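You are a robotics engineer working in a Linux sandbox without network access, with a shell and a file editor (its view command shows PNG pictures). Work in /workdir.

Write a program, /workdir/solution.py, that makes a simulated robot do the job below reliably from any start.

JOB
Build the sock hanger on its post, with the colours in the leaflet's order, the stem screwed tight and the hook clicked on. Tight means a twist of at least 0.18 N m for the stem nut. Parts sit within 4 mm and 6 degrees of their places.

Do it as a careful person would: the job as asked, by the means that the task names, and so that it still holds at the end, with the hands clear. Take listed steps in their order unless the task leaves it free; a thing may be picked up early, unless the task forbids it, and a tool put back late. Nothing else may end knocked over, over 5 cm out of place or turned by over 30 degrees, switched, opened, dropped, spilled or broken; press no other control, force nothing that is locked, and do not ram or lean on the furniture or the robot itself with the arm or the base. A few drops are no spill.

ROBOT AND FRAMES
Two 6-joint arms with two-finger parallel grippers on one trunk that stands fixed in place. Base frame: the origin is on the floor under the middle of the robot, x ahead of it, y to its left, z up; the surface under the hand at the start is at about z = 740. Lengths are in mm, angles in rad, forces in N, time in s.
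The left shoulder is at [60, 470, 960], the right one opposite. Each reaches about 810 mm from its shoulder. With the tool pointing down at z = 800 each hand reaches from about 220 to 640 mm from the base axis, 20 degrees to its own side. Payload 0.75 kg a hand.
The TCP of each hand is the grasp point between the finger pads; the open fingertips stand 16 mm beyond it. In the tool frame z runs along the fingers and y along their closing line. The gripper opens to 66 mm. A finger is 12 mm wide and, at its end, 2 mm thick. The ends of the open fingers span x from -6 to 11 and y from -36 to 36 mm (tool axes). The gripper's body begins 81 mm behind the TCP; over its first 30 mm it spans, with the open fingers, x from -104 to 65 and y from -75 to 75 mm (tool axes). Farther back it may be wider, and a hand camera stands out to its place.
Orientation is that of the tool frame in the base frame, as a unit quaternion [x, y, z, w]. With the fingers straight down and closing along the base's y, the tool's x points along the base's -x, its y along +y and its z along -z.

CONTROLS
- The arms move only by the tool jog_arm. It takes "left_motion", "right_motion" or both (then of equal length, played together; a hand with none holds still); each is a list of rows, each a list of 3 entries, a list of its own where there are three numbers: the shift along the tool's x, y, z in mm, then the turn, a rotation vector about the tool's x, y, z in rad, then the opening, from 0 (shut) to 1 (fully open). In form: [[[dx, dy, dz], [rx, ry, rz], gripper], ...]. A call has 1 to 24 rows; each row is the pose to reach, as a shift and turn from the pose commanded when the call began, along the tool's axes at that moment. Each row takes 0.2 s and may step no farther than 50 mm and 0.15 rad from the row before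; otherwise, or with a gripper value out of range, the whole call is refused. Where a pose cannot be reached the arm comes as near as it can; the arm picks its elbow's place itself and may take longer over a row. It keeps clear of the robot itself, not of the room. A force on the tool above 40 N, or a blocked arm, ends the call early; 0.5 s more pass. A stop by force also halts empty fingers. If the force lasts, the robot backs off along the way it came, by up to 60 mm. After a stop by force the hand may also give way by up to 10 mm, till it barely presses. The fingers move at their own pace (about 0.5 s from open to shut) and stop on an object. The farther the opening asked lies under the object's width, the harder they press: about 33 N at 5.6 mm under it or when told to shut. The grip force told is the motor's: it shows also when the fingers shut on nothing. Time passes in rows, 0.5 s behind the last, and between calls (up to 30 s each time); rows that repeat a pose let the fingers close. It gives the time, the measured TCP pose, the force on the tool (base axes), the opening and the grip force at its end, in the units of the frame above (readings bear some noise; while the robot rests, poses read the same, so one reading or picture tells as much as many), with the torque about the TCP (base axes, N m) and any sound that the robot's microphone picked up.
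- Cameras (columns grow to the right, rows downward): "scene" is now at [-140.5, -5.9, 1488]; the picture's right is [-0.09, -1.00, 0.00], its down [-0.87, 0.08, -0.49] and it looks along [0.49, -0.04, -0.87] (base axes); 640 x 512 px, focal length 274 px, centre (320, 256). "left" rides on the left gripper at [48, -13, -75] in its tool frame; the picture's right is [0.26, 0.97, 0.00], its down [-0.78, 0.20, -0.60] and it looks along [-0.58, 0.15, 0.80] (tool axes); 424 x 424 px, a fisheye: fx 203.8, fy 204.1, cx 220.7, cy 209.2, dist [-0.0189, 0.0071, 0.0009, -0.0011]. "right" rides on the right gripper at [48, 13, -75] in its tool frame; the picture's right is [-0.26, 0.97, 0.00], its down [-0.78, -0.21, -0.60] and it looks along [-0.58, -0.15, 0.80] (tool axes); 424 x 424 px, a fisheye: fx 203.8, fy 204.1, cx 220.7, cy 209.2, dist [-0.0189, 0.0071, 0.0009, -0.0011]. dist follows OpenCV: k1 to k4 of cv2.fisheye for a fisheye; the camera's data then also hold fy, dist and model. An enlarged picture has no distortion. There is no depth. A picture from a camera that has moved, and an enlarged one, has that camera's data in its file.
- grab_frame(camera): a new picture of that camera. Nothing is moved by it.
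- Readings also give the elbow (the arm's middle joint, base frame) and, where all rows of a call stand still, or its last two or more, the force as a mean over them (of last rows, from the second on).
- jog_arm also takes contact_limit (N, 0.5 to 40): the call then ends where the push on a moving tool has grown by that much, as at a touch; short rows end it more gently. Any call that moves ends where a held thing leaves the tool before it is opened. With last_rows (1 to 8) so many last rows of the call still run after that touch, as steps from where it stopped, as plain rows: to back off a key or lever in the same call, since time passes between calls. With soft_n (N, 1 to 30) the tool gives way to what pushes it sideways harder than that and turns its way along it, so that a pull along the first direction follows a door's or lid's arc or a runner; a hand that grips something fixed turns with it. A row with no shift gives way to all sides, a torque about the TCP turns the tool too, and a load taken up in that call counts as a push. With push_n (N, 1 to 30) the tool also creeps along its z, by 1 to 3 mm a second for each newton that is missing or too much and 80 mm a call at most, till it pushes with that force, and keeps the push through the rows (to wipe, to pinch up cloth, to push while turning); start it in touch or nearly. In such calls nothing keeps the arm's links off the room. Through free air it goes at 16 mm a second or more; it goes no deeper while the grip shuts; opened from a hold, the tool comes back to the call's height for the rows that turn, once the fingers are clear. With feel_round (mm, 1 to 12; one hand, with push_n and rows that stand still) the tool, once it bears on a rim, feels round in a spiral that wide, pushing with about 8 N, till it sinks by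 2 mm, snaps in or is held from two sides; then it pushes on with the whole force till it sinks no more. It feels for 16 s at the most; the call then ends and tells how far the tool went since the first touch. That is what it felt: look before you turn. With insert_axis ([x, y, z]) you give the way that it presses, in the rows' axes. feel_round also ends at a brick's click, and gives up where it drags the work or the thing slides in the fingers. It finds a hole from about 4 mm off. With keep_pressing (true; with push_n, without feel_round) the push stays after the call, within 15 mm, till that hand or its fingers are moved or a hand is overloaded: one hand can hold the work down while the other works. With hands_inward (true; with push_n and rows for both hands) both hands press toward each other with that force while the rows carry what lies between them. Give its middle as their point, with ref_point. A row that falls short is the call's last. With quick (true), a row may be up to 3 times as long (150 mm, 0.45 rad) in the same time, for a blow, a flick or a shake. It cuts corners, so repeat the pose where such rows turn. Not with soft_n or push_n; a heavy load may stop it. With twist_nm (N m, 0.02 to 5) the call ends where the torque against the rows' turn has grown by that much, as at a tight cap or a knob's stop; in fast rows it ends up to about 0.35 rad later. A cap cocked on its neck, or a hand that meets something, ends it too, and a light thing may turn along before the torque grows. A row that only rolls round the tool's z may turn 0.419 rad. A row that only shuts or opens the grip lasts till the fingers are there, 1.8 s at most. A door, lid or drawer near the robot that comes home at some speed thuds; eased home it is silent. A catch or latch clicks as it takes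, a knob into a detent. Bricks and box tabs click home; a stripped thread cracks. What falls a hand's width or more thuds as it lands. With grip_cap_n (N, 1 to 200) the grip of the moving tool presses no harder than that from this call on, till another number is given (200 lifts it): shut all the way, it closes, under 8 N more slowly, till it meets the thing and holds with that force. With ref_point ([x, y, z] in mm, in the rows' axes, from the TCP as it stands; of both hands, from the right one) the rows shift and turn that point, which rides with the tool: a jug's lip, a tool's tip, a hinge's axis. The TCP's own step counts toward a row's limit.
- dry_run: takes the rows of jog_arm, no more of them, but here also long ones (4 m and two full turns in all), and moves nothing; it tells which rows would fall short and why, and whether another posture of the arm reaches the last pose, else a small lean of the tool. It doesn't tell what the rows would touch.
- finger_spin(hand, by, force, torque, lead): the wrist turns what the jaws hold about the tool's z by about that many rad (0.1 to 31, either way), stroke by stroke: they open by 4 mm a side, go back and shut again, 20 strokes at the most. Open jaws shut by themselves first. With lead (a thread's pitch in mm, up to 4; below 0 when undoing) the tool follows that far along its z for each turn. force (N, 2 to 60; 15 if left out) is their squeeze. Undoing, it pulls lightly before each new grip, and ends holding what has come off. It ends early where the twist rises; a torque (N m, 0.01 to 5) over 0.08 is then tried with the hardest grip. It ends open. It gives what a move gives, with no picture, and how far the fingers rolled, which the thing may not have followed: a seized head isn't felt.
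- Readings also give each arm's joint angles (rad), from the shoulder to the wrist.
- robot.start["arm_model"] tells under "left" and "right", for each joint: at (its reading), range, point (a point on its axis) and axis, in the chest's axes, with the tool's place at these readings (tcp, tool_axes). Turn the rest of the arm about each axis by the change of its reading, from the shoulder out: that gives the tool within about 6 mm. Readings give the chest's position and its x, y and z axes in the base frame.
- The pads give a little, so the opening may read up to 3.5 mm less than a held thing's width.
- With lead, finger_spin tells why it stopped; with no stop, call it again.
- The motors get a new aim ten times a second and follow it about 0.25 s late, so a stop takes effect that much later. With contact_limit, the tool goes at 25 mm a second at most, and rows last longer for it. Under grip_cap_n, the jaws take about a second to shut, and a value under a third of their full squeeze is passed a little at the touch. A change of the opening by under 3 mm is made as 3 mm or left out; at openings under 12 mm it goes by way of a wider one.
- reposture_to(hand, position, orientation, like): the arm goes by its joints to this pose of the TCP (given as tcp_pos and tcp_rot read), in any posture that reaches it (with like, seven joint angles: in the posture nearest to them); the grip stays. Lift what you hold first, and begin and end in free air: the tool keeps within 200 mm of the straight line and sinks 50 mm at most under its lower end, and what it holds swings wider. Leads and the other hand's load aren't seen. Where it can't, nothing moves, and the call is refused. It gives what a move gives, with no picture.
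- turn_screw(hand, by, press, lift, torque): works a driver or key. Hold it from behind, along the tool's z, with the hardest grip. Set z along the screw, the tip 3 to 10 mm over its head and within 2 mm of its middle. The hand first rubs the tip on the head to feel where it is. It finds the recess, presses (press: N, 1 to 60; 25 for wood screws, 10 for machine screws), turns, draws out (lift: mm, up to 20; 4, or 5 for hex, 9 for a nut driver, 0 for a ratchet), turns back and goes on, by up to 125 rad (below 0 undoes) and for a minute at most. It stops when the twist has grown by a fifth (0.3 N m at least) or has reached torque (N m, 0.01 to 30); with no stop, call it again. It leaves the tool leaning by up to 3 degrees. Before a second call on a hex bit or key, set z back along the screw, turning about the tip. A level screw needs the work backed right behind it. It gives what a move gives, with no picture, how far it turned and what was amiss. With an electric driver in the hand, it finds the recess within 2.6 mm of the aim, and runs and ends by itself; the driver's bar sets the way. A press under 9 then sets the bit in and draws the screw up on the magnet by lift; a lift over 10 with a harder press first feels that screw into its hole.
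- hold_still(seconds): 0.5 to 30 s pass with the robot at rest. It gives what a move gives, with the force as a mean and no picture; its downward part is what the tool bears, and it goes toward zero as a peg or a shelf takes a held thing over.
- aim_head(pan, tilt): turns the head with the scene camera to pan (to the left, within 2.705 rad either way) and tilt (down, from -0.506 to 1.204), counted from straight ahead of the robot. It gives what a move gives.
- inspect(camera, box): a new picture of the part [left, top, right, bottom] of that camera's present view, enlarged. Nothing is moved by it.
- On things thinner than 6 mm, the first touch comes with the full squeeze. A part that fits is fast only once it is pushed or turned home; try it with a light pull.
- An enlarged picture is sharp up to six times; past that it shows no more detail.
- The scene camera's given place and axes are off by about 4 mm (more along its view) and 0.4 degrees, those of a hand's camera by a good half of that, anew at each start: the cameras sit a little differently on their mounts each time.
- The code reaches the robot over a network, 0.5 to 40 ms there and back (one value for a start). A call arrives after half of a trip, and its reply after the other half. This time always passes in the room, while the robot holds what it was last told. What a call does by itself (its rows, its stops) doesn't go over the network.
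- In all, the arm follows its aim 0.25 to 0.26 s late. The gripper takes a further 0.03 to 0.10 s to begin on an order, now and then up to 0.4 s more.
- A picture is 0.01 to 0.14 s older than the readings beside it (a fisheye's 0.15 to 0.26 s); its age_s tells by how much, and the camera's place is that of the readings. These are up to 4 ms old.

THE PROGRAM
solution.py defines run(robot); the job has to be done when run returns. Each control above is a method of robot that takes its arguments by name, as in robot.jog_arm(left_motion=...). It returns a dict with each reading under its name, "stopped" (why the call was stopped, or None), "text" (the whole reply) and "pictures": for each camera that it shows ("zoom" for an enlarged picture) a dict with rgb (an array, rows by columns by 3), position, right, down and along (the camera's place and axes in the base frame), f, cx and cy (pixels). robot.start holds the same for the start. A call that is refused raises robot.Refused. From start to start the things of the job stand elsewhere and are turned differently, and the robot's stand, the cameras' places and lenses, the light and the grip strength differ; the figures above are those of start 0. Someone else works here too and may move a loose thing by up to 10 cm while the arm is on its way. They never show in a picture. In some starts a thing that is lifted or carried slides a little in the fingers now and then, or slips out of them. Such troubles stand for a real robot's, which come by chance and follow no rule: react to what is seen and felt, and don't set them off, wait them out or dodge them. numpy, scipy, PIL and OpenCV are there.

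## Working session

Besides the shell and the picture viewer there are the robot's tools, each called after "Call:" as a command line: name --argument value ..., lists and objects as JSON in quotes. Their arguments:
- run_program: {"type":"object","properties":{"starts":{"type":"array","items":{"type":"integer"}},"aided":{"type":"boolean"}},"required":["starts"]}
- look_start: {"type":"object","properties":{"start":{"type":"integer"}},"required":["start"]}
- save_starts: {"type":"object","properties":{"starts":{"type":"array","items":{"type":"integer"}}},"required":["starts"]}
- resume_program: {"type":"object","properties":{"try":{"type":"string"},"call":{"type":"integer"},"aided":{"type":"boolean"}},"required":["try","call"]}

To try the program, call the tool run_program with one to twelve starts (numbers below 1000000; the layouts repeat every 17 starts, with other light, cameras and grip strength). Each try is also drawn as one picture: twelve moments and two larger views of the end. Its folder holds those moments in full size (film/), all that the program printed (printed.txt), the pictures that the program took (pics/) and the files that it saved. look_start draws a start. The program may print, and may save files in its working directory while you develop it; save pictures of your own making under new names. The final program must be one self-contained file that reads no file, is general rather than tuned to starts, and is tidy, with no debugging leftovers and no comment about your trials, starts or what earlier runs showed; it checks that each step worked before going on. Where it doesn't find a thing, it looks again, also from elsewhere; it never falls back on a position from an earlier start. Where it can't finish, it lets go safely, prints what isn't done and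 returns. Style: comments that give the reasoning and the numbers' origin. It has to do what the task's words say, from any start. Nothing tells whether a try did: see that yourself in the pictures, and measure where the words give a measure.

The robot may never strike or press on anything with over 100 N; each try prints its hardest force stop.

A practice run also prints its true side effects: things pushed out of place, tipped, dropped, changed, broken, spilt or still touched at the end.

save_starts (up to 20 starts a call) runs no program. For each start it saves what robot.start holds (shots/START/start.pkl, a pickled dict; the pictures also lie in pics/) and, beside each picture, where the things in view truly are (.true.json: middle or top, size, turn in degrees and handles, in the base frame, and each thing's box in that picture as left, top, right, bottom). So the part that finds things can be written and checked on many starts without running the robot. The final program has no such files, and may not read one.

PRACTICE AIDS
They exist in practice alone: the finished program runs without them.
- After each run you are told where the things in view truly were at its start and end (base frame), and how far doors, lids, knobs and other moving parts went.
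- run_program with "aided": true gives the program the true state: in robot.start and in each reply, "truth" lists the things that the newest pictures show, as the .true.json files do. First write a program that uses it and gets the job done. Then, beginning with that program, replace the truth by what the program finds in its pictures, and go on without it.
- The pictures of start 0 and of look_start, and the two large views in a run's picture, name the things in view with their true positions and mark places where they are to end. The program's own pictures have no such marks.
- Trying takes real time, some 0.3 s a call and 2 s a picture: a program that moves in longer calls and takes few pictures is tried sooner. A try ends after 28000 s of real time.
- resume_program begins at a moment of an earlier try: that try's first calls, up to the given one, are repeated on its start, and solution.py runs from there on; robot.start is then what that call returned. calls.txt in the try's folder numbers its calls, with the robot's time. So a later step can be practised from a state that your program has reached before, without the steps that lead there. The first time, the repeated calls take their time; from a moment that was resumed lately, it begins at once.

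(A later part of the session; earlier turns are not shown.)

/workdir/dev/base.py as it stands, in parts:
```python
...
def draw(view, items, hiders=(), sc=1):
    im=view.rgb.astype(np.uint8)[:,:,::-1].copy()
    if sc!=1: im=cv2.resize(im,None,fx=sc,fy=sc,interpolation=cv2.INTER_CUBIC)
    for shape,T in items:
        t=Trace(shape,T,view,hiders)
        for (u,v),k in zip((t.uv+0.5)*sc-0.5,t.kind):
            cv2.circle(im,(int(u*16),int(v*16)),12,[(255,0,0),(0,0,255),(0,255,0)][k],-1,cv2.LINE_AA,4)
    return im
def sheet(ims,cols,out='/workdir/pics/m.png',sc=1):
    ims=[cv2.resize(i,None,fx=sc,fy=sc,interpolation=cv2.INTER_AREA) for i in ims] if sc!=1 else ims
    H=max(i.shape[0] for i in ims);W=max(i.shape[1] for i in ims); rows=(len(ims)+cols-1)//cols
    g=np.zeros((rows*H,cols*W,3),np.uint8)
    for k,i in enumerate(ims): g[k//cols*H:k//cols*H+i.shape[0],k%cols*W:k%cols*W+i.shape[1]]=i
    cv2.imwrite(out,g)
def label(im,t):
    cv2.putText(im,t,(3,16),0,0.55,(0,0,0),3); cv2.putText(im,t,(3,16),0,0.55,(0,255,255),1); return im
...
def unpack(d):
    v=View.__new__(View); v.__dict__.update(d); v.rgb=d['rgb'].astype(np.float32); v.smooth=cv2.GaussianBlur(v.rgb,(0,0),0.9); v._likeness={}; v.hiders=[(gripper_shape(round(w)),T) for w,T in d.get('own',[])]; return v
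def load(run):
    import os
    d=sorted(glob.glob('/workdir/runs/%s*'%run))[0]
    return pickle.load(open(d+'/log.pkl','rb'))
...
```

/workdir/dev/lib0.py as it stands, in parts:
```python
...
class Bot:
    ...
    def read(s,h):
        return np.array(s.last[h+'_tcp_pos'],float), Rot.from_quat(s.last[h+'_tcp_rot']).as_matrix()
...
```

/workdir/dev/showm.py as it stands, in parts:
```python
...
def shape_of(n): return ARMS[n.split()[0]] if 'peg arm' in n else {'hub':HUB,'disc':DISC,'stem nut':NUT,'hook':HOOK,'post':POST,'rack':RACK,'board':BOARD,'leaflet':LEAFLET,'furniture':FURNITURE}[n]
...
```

Call:
run_program --starts '[1,3,9,10]'

```text
start 1: the program ran to its end; ended at 140 s after 101 calls; force stops 0; side effects: sd stem is still touched; picture: runs/018_start1/film.png
truly, at the start (base frame, mm): blue peg arm middle [355.0, 268.0, 785.0], turned 0.0 degrees; green peg arm middle [380.0, -337.0, 785.0], turned 31.0 degrees; yellow peg arm middle [354.0, 356.0, 785.0], turned 0.0 degrees; pink peg arm middle [424.0, -413.0, 785.0], turned 31.0 degrees; blue peg arm middle [357.0, -299.0, 785.0], turned 31.0 degrees; green peg arm middle [354.0, 312.0, 785.0], turned 0.0 degrees; yellow peg arm middle [402.0, -375.0, 785.0], turned 31.0 degrees; pink peg arm middle [355.0, 224.0, 785.0], turned 0.0 degrees; locking disc middle [524.0, 317.0, 749.0], turned 51.0 degrees; stem nut middle [318.0, -123.0, 754.0], turned -171.0 degrees; swivel hook middle [553.0, -116.0, 747.0], turned -89.0 degrees; arm rack middle [329.0, 290.0, 774.0], turned -90.0 degrees; eight-sided hub middle [480.0, 0.0, 831.0], turned -90.0 degrees; arm rack middle [369.0, -369.0, 774.0], turned -59.0 degrees
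truly, at the end (base frame, mm): blue peg arm middle [355.0, 268.0, 785.0], turned 0.0 degrees; green peg arm middle [380.0, -337.0, 785.0], turned 31.0 degrees; yellow peg arm middle [354.0, 356.0, 785.0], turned 0.0 degrees; pink peg arm middle [424.0, -413.0, 785.0], turned 31.0 degrees; blue peg arm middle [357.0, -299.0, 785.0], turned 31.0 degrees; green peg arm middle [354.0, 312.0, 785.0], turned 0.0 degrees; yellow peg arm middle [402.0, -375.0, 785.0], turned 31.0 degrees; pink peg arm middle [355.0, 224.0, 785.0], turned 0.0 degrees; locking disc middle [480.0, -1.0, 846.0], turned 71.0 degrees; stem nut middle [480.0, 0.0, 895.0], turned 172.0 degrees; swivel hook middle [553.0, -116.0, 747.0], turned -89.0 degrees; eight-sided hub middle [480.0, -1.0, 831.0], turned -90.0 degrees; leaflet middle [784.0, -33.0, 873.0], turned -104.0 degrees; arm rack middle [329.0, 290.0, 774.0], turned -90.0 degrees; peg board middle [565.0, -310.0, 751.0], turned -90.0 degrees; arm rack middle [369.0, -369.0, 774.0], turned -59.0 degrees

start 3: the program ran to its end; ended at 178 s after 123 calls; force stops 0; side effects: sd stem is still touched; picture: runs/018_start3/film.png
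truly, at the start (base frame, mm): blue peg arm middle [510.0, 304.0, 785.0], turned 36.0 degrees; green peg arm middle [474.0, -286.0, 785.0], turned -3.0 degrees; yellow peg arm middle [458.0, 375.0, 785.0], turned 36.0 degrees; pink peg arm middle [470.0, -374.0, 785.0], turned -3.0 degrees; blue peg arm middle [477.0, -242.0, 785.0], turned -3.0 degrees; green peg arm middle [484.0, 339.0, 785.0], turned 36.0 degrees; yellow peg arm middle [472.0, -330.0, 785.0], turned -3.0 degrees; pink peg arm middle [536.0, 268.0, 785.0], turned 36.0 degrees; locking disc middle [386.0, -39.0, 749.0], turned 41.0 degrees; stem nut middle [725.0, -416.0, 754.0], turned 66.0 degrees; swivel hook middle [522.0, -158.0, 747.0], turned -103.0 degrees; arm rack middle [448.0, -306.0, 774.0], turned -93.0 degrees; eight-sided hub middle [530.0, -50.0, 831.0], turned -90.0 degrees; arm rack middle [476.0, 306.0, 774.0], turned -54.0 degrees; peg board middle [686.0, -319.0, 751.0], turned -90.0 degrees
truly, at the end (base frame, mm): blue peg arm middle [510.0, 304.0, 785.0], turned 36.0 degrees; green peg arm middle [474.0, -286.0, 785.0], turned -3.0 degrees; yellow peg arm middle [458.0, 375.0, 785.0], turned 36.0 degrees; pink peg arm middle [470.0, -374.0, 785.0], turned -3.0 degrees; blue peg arm middle [477.0, -242.0, 785.0], turned -3.0 degrees; green peg arm middle [484.0, 339.0, 785.0], turned 36.0 degrees; yellow peg arm middle [472.0, -330.0, 785.0], turned -3.0 degrees; pink peg arm middle [536.0, 268.0, 785.0], turned 36.0 degrees; locking disc middle [529.0, -50.0, 846.0], turned 75.0 degrees; stem nut middle [529.0, -50.0, 895.0], turned 166.0 degrees; swivel hook middle [522.0, -158.0, 747.0], turned -103.0 degrees; eight-sided hub middle [529.0, -50.0, 832.0], turned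 -90.0 degrees; arm rack middle [448.0, -306.0, 774.0], turned -93.0 degrees; leaflet middle [826.0, 16.0, 873.0], turned -88.0 degrees; arm rack middle [476.0, 306.0, 774.0], turned -54.0 degrees; peg board middle [686.0, -319.0, 751.0], turned -90.0 degrees

start 9: the program ran to its end; ended at 150 s after 101 calls; force stops 0; side effects: sd stem is still touched; picture: runs/018_start9/film.png
truly, at the start (base frame, mm): blue peg arm middle [400.0, 193.0, 785.0], turned 27.0 degrees; green peg arm middle [407.0, -284.0, 785.0], turned -14.0 degrees; yellow peg arm middle [361.0, 272.0, 785.0], turned 27.0 degrees; pink peg arm middle [386.0, -370.0, 785.0], turned -14.0 degrees; blue peg arm middle [418.0, -242.0, 785.0], turned -14.0 degrees; green peg arm middle [381.0, 232.0, 785.0], turned 27.0 degrees; yellow peg arm middle [397.0, -327.0, 785.0], turned -14.0 degrees; pink peg arm middle [420.0, 154.0, 785.0], turned 27.0 degrees; locking disc middle [542.0, 262.0, 749.0], turned 73.0 degrees; stem nut middle [416.0, -490.0, 754.0], turned 43.0 degrees; swivel hook middle [694.0, -259.0, 747.0], turned 130.0 degrees; arm rack middle [377.0, -299.0, 774.0], turned -104.0 degrees; arm rack middle [367.0, 201.0, 774.0], turned -63.0 degrees; eight-sided hub middle [480.0, -50.0, 831.0], turned -90.0 degrees
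truly, at the end (base frame, mm): blue peg arm middle [400.0, 193.0, 785.0], turned 27.0 degrees; green peg arm middle [407.0, -284.0, 785.0], turned -14.0 degrees; yellow peg arm middle [361.0, 272.0, 785.0], turned 27.0 degrees; pink peg arm middle [386.0, -370.0, 785.0], turned -14.0 degrees; blue peg arm middle [418.0, -242.0, 785.0], turned -14.0 degrees; green peg arm middle [381.0, 232.0, 785.0], turned 27.0 degrees; yellow peg arm middle [397.0, -327.0, 785.0], turned -14.0 degrees; pink peg arm middle [420.0, 154.0, 785.0], turned 27.0 degrees; locking disc middle [479.0, -51.0, 846.0], turned 61.0 degrees; stem nut middle [479.0, -51.0, 896.0], turned -96.0 degrees; swivel hook middle [694.0, -259.0, 747.0], turned 130.0 degrees; eight-sided hub middle [479.0, -51.0, 832.0], turned -90.0 degrees; arm rack middle [377.0, -299.0, 774.0], turned -104.0 degrees; arm rack middle [367.0, 201.0, 774.0], turned -63.0 degrees; leaflet middle [820.0, -5.0, 873.0], turned -86.0 degrees; peg board middle [565.0, -360.0, 751.0], turned -90.0 degrees

start 10: the program ran to its end; ended at 145 s after 100 calls; force stops 0; side effects: sd stem is still touched; picture: runs/018_start10/film.png
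truly, at the start (base frame, mm): blue peg arm middle [425.0, 284.0, 785.0], turned 6.0 degrees; green peg arm middle [351.0, -315.0, 785.0], turned -2.0 degrees; yellow peg arm middle [416.0, 371.0, 785.0], turned 6.0 degrees; pink peg arm middle [348.0, -403.0, 785.0], turned -2.0 degrees; blue peg arm middle [353.0, -271.0, 785.0], turned -2.0 degrees; green peg arm middle [421.0, 328.0, 785.0], turned 6.0 degrees; yellow peg arm middle [350.0, -359.0, 785.0], turned -2.0 degrees; pink peg arm middle [429.0, 240.0, 785.0], turned 6.0 degrees; locking disc middle [539.0, 67.0, 749.0], turned 26.0 degrees; stem nut middle [534.0, -447.0, 754.0], turned 63.0 degrees; swivel hook middle [290.0, -162.0, 747.0], turned 129.0 degrees; eight-sided hub middle [430.0, 0.0, 831.0], turned -90.0 degrees; arm rack middle [397.0, 303.0, 774.0], turned -84.0 degrees; arm rack middle [325.0, -336.0, 774.0], turned -92.0 degrees; peg board middle [515.0, -310.0, 751.0], turned -90.0 degrees
truly, at the end (base frame, mm): blue peg arm middle [425.0, 284.0, 785.0], turned 6.0 degrees; green peg arm middle [351.0, -315.0, 785.0], turned -2.0 degrees; yellow peg arm middle [416.0, 371.0, 785.0], turned 6.0 degrees; pink peg arm middle [348.0, -403.0, 785.0], turned -2.0 degrees; blue peg arm middle [353.0, -271.0, 785.0], turned -2.0 degrees; green peg arm middle [421.0, 328.0, 785.0], turned 6.0 degrees; yellow peg arm middle [350.0, -359.0, 785.0], turned -2.0 degrees; pink peg arm middle [429.0, 240.0, 785.0], turned 6.0 degrees; locking disc middle [429.0, 0.0, 846.0], turned -13.0 degrees; stem nut middle [429.0, 0.0, 895.0], turned -87.0 degrees; swivel hook middle [290.0, -162.0, 747.0], turned 129.0 degrees; eight-sided hub middle [429.0, 0.0, 832.0], turned -90.0 degrees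; arm rack middle [397.0, 303.0, 774.0], turned -84.0 degrees; leaflet middle [749.0, 114.0, 873.0], turned -94.0 degrees; peg board middle [515.0, -310.0, 751.0], turned -90.0 degrees; arm rack middle [325.0, -336.0, 774.0], turned -92.0 degrees
```

```bash
cd /workdir; for d in runs/018*; do echo $d; grep -v -E " cal | tips " $d/say.txt | cut -c1-260; done
```

```text
runs/018_start1
  58 plan disc left [0,13/-16t] 0.5 
  63 sight disc 2 0.66 [3.03 0.52 2.77] mm [ 0.49 -1.13  1.35] deg
  69 close left width 26.2 [ 1.46  0.37 -1.24] mm [0.   0.09 0.02] deg
  71 way 3 [0.25 0.27 0.27 0.27 0.32 0.32 0.33 0.42 0.43 0.66 0.91 0.98]
  75 watch [ 90  15 200  90] 2.1
  80 measure [0.78 0.7  0.   0.8 ] [121 193   0 365] tool [-1.46  2.1  -0.78] mm [0.77 0.63 0.01] deg part [-1.24 -0.33 -2.17] mm [-1.4   0.51  0.  ] deg
  86 measure [0.78 0.72 0.   0.8 ] [122 193   0 351] tool [ 0.47 -0.41  0.15] mm [ 0.01 -0.13 -0.  ] deg part [ 0.27  0.23 -0.06] mm [-0.03  0.04  0.01] deg
  90    hover [-1.76  0.25 35.26] tilt [ 0.31 -0.07] F [ 15.4 -13.7   0.1] M [ 0.27  0.16 -0.11] w 26.2 
  91    pressed [-0.26 -0.14 23.15] tilt [ 0.11 -0.16] F [ 2.8 -2.   3.9] M [ 0.23  0.2  -0.08] w 26.2 
  92 measure [0.78 0.71 0.   0.8 ] [122 190   0 306] tool [ 0.03  0.32 -0.31] mm [-0.12  0.03  0.01] deg part [-0.07 -0.01 -0.08] mm [0.09 0.15 0.  ] deg
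  92    measured [-0.2   0.21 22.35] tilt [ 0.27 -0.12] F [ 2.1 -1.9  3.5] M [ 0.31  0.18 -0.14] w 26.2 
  96    home [0.7  0.11 0.12] tilt [0.11 0.13] F [ 4.3 -1.9  9.4] M [ 0.32  0.24 -0.11] w 26.2 
 102 measure [0.68 0.71 0.64 0.6 ] [167 186  20 172] tool [ 0.14 -0.94 -0.24] mm [ 0.23 -0.58  0.21] deg part [ 0.32 -0.7   0.31] mm [-0.78 -0.13  1.72] deg
 102 disc [ 0.32 -0.7   0.31] mm [-0.78 -0.13  1.72] deg
 102 plan stem nut right [3,32/+70t] 0.4 
 107 sight stem nut 2 0.52 [0.05 1.48 6.31] mm [ 6.5  -2.35  0.33] deg
 112 close right width 26.2 [ 0.18  0.8  -0.6 ] mm [-0.15 -0.01  0.04] deg
 114 way 0 [0.14 0.14 0.14 0.14 0.14 0.14 0.17 0.25 0.34 0.48 0.58 0.72 1.01]
 122 watch [255  15 200   0] 2.0
 128 measure [0.75 0.61 0.49 0.54 0.54 0.51] [189 110 169 183  63 177] tool [-2.17  2.43  1.04] mm [-0.02  0.56  1.66] deg part [ 1.91  0.71 -0.06] mm [-0.03  2.31  0.41] deg
 134 measure [0.77 0.58 0.41 0.52 0.53 0.48] [190 140 184 183  95 164] tool [-0.52 -0.22  0.4 ] mm [-0.1  -1.25 -1.03] deg part [-0.07 -0.01 -0.04] mm [0.04 1.01 0.04] deg
 137    hover [-0.2  -0.71 15.73] tilt [0.35 0.26] F [ 7.  14.8 -6.6] M [-0.09  0.   -0.31] w 26.2 
 139    pressed [-0.57  0.17  8.23] tilt [0.16 0.1 ] F [-2.8 -5.   6.5] M [-0.11  0.13 -0.28] w 26.2 
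 140 measure [0.77 0.62 0.4  0.49 0.63 0.5 ] [192 126 188 173 115 146] tool [-0.02  0.34  0.17] mm [-0.5   0.36 -0.46] deg part [ 0.79  0.08 -0.14] mm [ 0.16 -0.49  0.07] deg
 140    measured [0.25 0.63 8.28] tilt [-0.03  0.51] F [-3.7 -5.2  7.1] M [-0.06  0.13 -0.24] w 26.2 
 140 done
runs/018_start10
  58 plan disc left [0,13/+21o] 0.6 
  65 sight disc 2 0.75 [-1.08  0.32  4.91] mm [ 0.18 -1.09  6.17] deg
  71 close left width 26.3 [ 1.31  0.16 -0.68] mm [ 0.14  0.04 -0.03] deg
  73 way 32 [0.25 0.25 0.27 0.27 0.28 0.28 0.31 0.31 0.33 0.33 0.33 0.34 0.64 0.72 0.92]
  77 watch [ 90  15 200  90] 2.1
  83 measure [0.77 0.7  0.   0.8 ] [123 194   0 364] tool [-0.05  2.35 -0.3 ] mm [0.32 0.54 0.01] deg part [-0.05  0.8  -3.87] mm [-0.07  0.14  0.01] deg
  89 measure [0.77 0.74 0.   0.79] [123 193   0 356] tool [ 0.11 -0.19 -0.08] mm [-0.09 -0.09  0.  ] deg part [-0.25  0.17  0.28] mm [ 0.08  0.11 -0.  ] deg
  92    hover [ 0.14  0.23 34.2 ] tilt [-0.07 -0.15] F [ 11.  -11.7  -3.3] M [-0.1  -0.27  0.12] w 26.3 
  94    pressed [ 1.   -1.25 32.24] tilt [0.01 0.67] F [-0.2  2.6 11.4] M [ 0.23  0.47 -0.12] w 26.3 
  95 measure [0.78 0.68 0.   0.79] [121 191   0 293] tool [-0.3   0.43 -0.05] mm [-0.01  0.16  0.02] deg part [-0.31  2.19  0.37] mm [3.61 0.24 0.  ] deg
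  95    measured [ 0.17  1.57 22.96] tilt [ 0.6  -3.64] F [0.3 0.2 2.7] M [ 0.06  0.17 -0.01] w 26.3 
  99    home [ 0.77 -0.13  0.22] tilt [0.19 0.24] F [ 3.1 -0.4 10.9] M [ 0.31  0.41 -0.21] w 26.3 
 104 measure [0.69 0.65 0.7  0.61] [177 189  34 185] tool [-0.11 -1.11 -0.46] mm [ 0.56 -0.28 -0.04] deg part [-0.69  0.19  0.55] mm [ 0.39 -0.17 -0.52] deg
 104 disc [-0.69  0.19  0.55] mm [ 0.39 -0.17 -0.52] deg
 104 plan stem nut right [3,32/+70o] 0.4 
 110 sight stem nut 2 0.71 [-0.12  1.89  0.54] mm [0.65 3.43 0.95] deg
 117 close right width 26.4 [-0.5   0.04 -1.13] mm [ 0.18 -0.18 -0.02] deg
 118 way 9 [0.13 0.13 0.14 0.14 0.14 0.14 0.14 0.14 0.14 0.14 0.22 0.45 0.63 0.76]
 129 watch [270  35 200 -90] 1.9
 134 measure [0.38 0.67 0.5  0.66 0.69 0.64] [123 146  93 184  26 102] tool [-0.41  0.98 -0.63] mm [0.75 0.36 0.16] deg part [ 1.17 -0.61  1.83] mm [-0.42 -0.22  0.35] deg
 138 measure [0.41 0.65 0.48 0.66 0.69 0.69] [131 161  85 179  26  90] tool [-0.04  0.14 -0.17] mm [-0.33 -0.17 -0.08] deg part [ 0.02 -0.03  0.05] mm [0.04 0.04 0.07] deg
 142    hover [-1.3   0.49 16.69] tilt [0.03 0.18] F [ 9.7  9.1 -6.4] M [-0.14 -0.06 -0.3 ] w 26.4 
 144    pressed [-0.11 -0.8   7.74] tilt [0.05 0.24] F [-6.  -3.2  5.4] M [-0.22 -0.04 -0.14] w 26.4 
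 145 measure [0.41 0.63 0.4  0.67 0.66 0.71] [130 160  71 179  20  86] tool [ 0.6   0.04 -1.16] mm [-0.05 -0.25 -0.15] deg part [-0.36  1.02  0.29] mm [ 2.06  0.25 -0.04] deg
 145    measured [0.08 0.1  6.79] tilt [ 0.16 -1.83] F [-5.3 -3.4  5.2] M [-0.22 -0.05 -0.12] w 26.4 
 145 done
runs/018_start3
  55 plan disc right [0,13/+18o] 0.5 
  62 sight disc 2 0.41 [-3.1   0.58 -0.91] mm [ 1.31  0.36 -9.62] deg
  68 plan disc right [0,13/+18o] 0.5 
  75 sight disc 2 0.77 [-2.47  0.11  1.99] mm [ 0.3  -0.25 -0.96] deg
  80 close right width 26.6 [ 0.04 -0.47 -0.41] mm [0.21 0.17 0.04] deg
  81 way 3 [0.25 0.25 0.26 0.27 0.29 0.38 0.44 0.65 0.68 0.97 1.14]
  85 watch [345  15 240 -90] 2.5
  95 measure [0.73 0.54 0.   0.75] [125 176   0 339] tool [ 2.06  0.89 -0.22] mm [-0.16 -0.41  0.03] deg part [-0.59 -0.71  0.13] mm [ 0.29 -0.18 -0.02] deg
 101 measure [0.73 0.53 0.   0.75] [125 176   0 335] tool [ 0.78  0.25 -0.76] mm [-0.39  0.49 -0.  ] deg part [ 0.05 -0.04  0.4 ] mm [ 0.11 -0.12 -0.  ] deg
 107 measure [0.72 0.54 0.   0.75] [124 176   0 340] tool [-0.03 -0.23  0.59] mm [ 0.3  -0.58  0.  ] deg part [-0.16  0.09 -0.41] mm [ 0.02 -0.04  0.  ] deg
 110    hover [-1.52  0.63 37.2 ] tilt [0.24 0.05] F [-2.3 -2.  -4.2] M [ 0.15 -0.21  0.06] w 26.6 
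 112    pressed [ 0.65 -0.68 23.99] tilt [0.09 0.28] F [3.4 2.3 3.9] M [-0.25  0.26 -0.07] w 26.6 
 113 measure [0.74 0.53 0.   0.78] [125 174   0 309] tool [-0.74 -0.1   0.28] mm [ 0.06  0.19 -0.  ] deg part [ 0.37  0.04 -0.01] mm [-0.03 -0.06  0.  ] deg
 113    measured [ 0.45 -0.74 23.78] tilt [0.22 0.25] F [3.2 2.4 3.4] M [-0.23  0.21 -0.06] w 26.6 
 117    home [ 1.18  0.1  -0.1 ] tilt [ 0.05 -0.  ] F [-0.1 -0.2  6.5] M [-0.17  0.4  -0.05] w 26.6 
 122 measure [0.78 0.53 0.   0.61] [138 186   0 182] tool [-1.64  0.59  0.4 ] mm [-0.24 -0.1  -0.02] deg part [-0.18  0.4   0.43] mm [0.02 0.04 0.24] deg
 122 disc [-0.18  0.4   0.43] mm [0.02 0.04 0.24] deg
 122 plan stem nut right [-1,33/+64t] 2.1 
 134 sight stem nut 2 0.57 [-7.9   1.83  3.54] mm [3.38 7.81 0.96] deg
 134 plan stem nut right [2,32/+58t] 1.4 
 137 sight stem nut 2 0.55 [-0.23 -0.31 -1.52] mm [-4.31 -7.19 -0.56] deg
 144 close right width 26.4 [-0.95 -2.61  1.94] mm [ 0.24 -0.33  0.12] deg
 146 way 34 [0.15 0.15 0.15 0.15 0.15 0.15 0.22 0.32 0.59 0.74 0.93]
 159 watch [270  15 200   0] 2.0
 165 measure [0.78 0.74 0.65 0.67 0.66 0.63] [181 144 184 185 104 154] tool [-0.28 -0.47 -0.53] mm [-0.01 -0.08 -0.02] deg part [ 2.44 -0.03 -1.01] mm [-0.3   1.14  0.04] deg
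 171 measure [0.78 0.75 0.58 0.65 0.68 0.66] [181 123 183 185  94 139] tool [-0.06 -0.12  0.19] mm [-0.1  -0.24  0.13] deg part [ 0.03  0.13 -0.01] mm [-0.07  0.1   0.  ] deg
 175    hover [-0.62 -0.02 18.89] tilt [ 0.25 -0.29] F [ 5.2  8.6 -5.9] M [-0.13 -0.01 -0.32] w 25.9 
 177    pressed [-0.51 -0.33  8.13] tilt [0.13 0.04] F [-4.3 -7.6  6.9] M [0.15 0.33 0.21] w 25.9 
 178 measure [0.78 0.75 0.54 0.58 0.71 0.64] [181 112 176 176  90 129] tool [ 0.44  0.16 -0.44] mm [ 0.04  0.44 -0.05] deg part [0.66 0.   0.3 ] mm [ 0.22 -0.58  0.01] deg
 178    measured [ 0.64 -0.21  7.98] tilt [-0.01 -0.23] F [-3.7 -7.2  6.6] M [0.12 0.22 0.22] w 25.9 
 178 done
runs/018_start9
  58 plan disc left [0,13/+15o] 0.5 
  65 sight disc 2 0.77 [-2.74 -2.06  0.79] mm [ 0.85 -0.49 -2.76] deg
  70 close left width 26.9 [ 0.38 -0.06 -0.47] mm [-0.01  0.18  0.01] deg
  72 way 35 [0.27 0.31 0.32 0.36 0.44 0.48 0.52 0.6  0.89 1.05]
  76 watch [ 90  15 200  90] 1.9
  82 measure [0.74 0.62 0.   0.78] [122 188   0 366] tool [0.08 1.39 0.46] mm [-0.1  -0.06 -0.  ] deg part [-0.11 -0.13  0.69] mm [-0.1   0.31  0.01] deg
  88 measure [0.74 0.66 0.   0.79] [122 188   0 348] tool [ 0.22 -0.25  0.14] mm [-0.1  -0.13 -0.01] deg part [ 0.12 -0.03 -0.28] mm [-0.   -0.03 -0.  ] deg
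  91    hover [-0.34 -0.18 36.41] tilt [-0.07  0.05] F [-3.3  2.7  1.3] M [ 0.27  0.12 -0.19] w 26.9 
  93    pressed [-0.78  1.21 22.05] tilt [ 0.07 -0.3 ] F [-2.4  2.4  4. ] M [ 0.26  0.11 -0.18] w 26.9 
  94 measure [0.73 0.68 0.   0.79] [122 190   0 299] tool [0.09 0.06 0.08] mm [-0.27  0.09 -0.  ] deg part [0.03 0.05 0.23] mm [ 0.07 -0.02  0.  ] deg
  94    measured [-0.56  1.35 22.05] tilt [ 0.12 -0.1 ] F [-4.2  1.6  4.2] M [ 0.19  0.12 -0.17] w 26.9 
  98    home [ 0.49 -0.18  0.5 ] tilt [0.1 0.1] F [ 3.3 -2.2  7.9] M [ 0.29  0.23 -0.2 ] w 26.9 
 102 measure [0.74 0.69 0.59 0.59] [185 190  38 180] tool [ 0.44 -1.23 -0.26] mm [-0.93 -0.2  -0.02] deg part [-0.92  0.89 -0.16] mm [-1.19  0.01  0.2 ] deg
 102 disc [-0.92  0.89 -0.16] mm [-1.19  0.01  0.2 ] deg
 102 plan stem nut right [2,31/+50t] 0.4 
 109 sight stem nut 2 0.59 [-10.1    1.19   1.63] mm [-6.56 -1.96 -1.64] deg
 115 close right width 26.5 [ 1.95 -0.26  0.04] mm [ 0.01  0.13 -0.27] deg
 117 way 9 [0.15 0.15 0.15 0.15 0.15 0.15 0.16 0.16 0.27 0.28 0.41 0.44]
 129 watch [345  15 200  90] 1.7
 137 measure [0.78 0.76 0.62 0.69 0.62 0.64] [197 195 189 184  93 170] tool [ 0.52 -0.04  0.24] mm [ 0.88  0.45 -1.02] deg part [ 0.53  0.37 -0.66] mm [-2.64  0.14  0.06] deg
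 143 measure [0.77 0.77 0.62 0.69 0.66 0.65] [194 192 188 184  87 154] tool [0.29 0.23 0.14] mm [0.1  0.11 0.49] deg part [-0.36  0.27  0.07] mm [ 0.13  0.28 -0.03] deg
 147    hover [ 0.01 -0.18 17.87] tilt [-0.19  0.21] F [-4.6 -2.1 -4.9] M [ 0.08 -0.11 -0.27] w 26.5 
 149    pressed [ 0.38 -1.25  8.3 ] tilt [ 0.3  -0.27] F [ 1.1 -0.6  7.8] M [-0.13  0.31  0.24] w 26.5 
 150 measure [0.72 0.74 0.59 0.67 0.67 0.67] [105 186 172 175  76 139] tool [ 0.    1.11 -0.74] mm [-0.89  0.44  0.68] deg part [ 0.05 -0.11  0.41] mm [ 0.77 -0.1  -0.01] deg
 150    measured [ 0.51 -0.1   7.91] tilt [ 0.75 -0.22] F [-1.1 -1.5  7.2] M [-0.15  0.2   0.12] w 26.5 
 150 done
```

```bash
cd /workdir && export OMP_NUM_THREADS=1 OPENBLAS_NUM_THREADS=1 && cat > dev/t14.py <<'E'
exec(open('/workdir/dev/showm.py').read().split("if __name__")[0])
ims=[]
for run,ks in (('018_start1',(2,3)),('018_start3',(0,1,4,5)),('018_start9',(2,3))):
    E=[e for e in load(run) if e['tag']=='sight']
    for k in ks:
        e=E[k]; v=unpack(e['view']); ims.append(label(draw(v,[(shape_of(e['name']),e['T'])]),run+' %d'%k))
sheet(ims,4,sc=0.8)
E
python3 dev/t14.py
```

```text
(no output)
```

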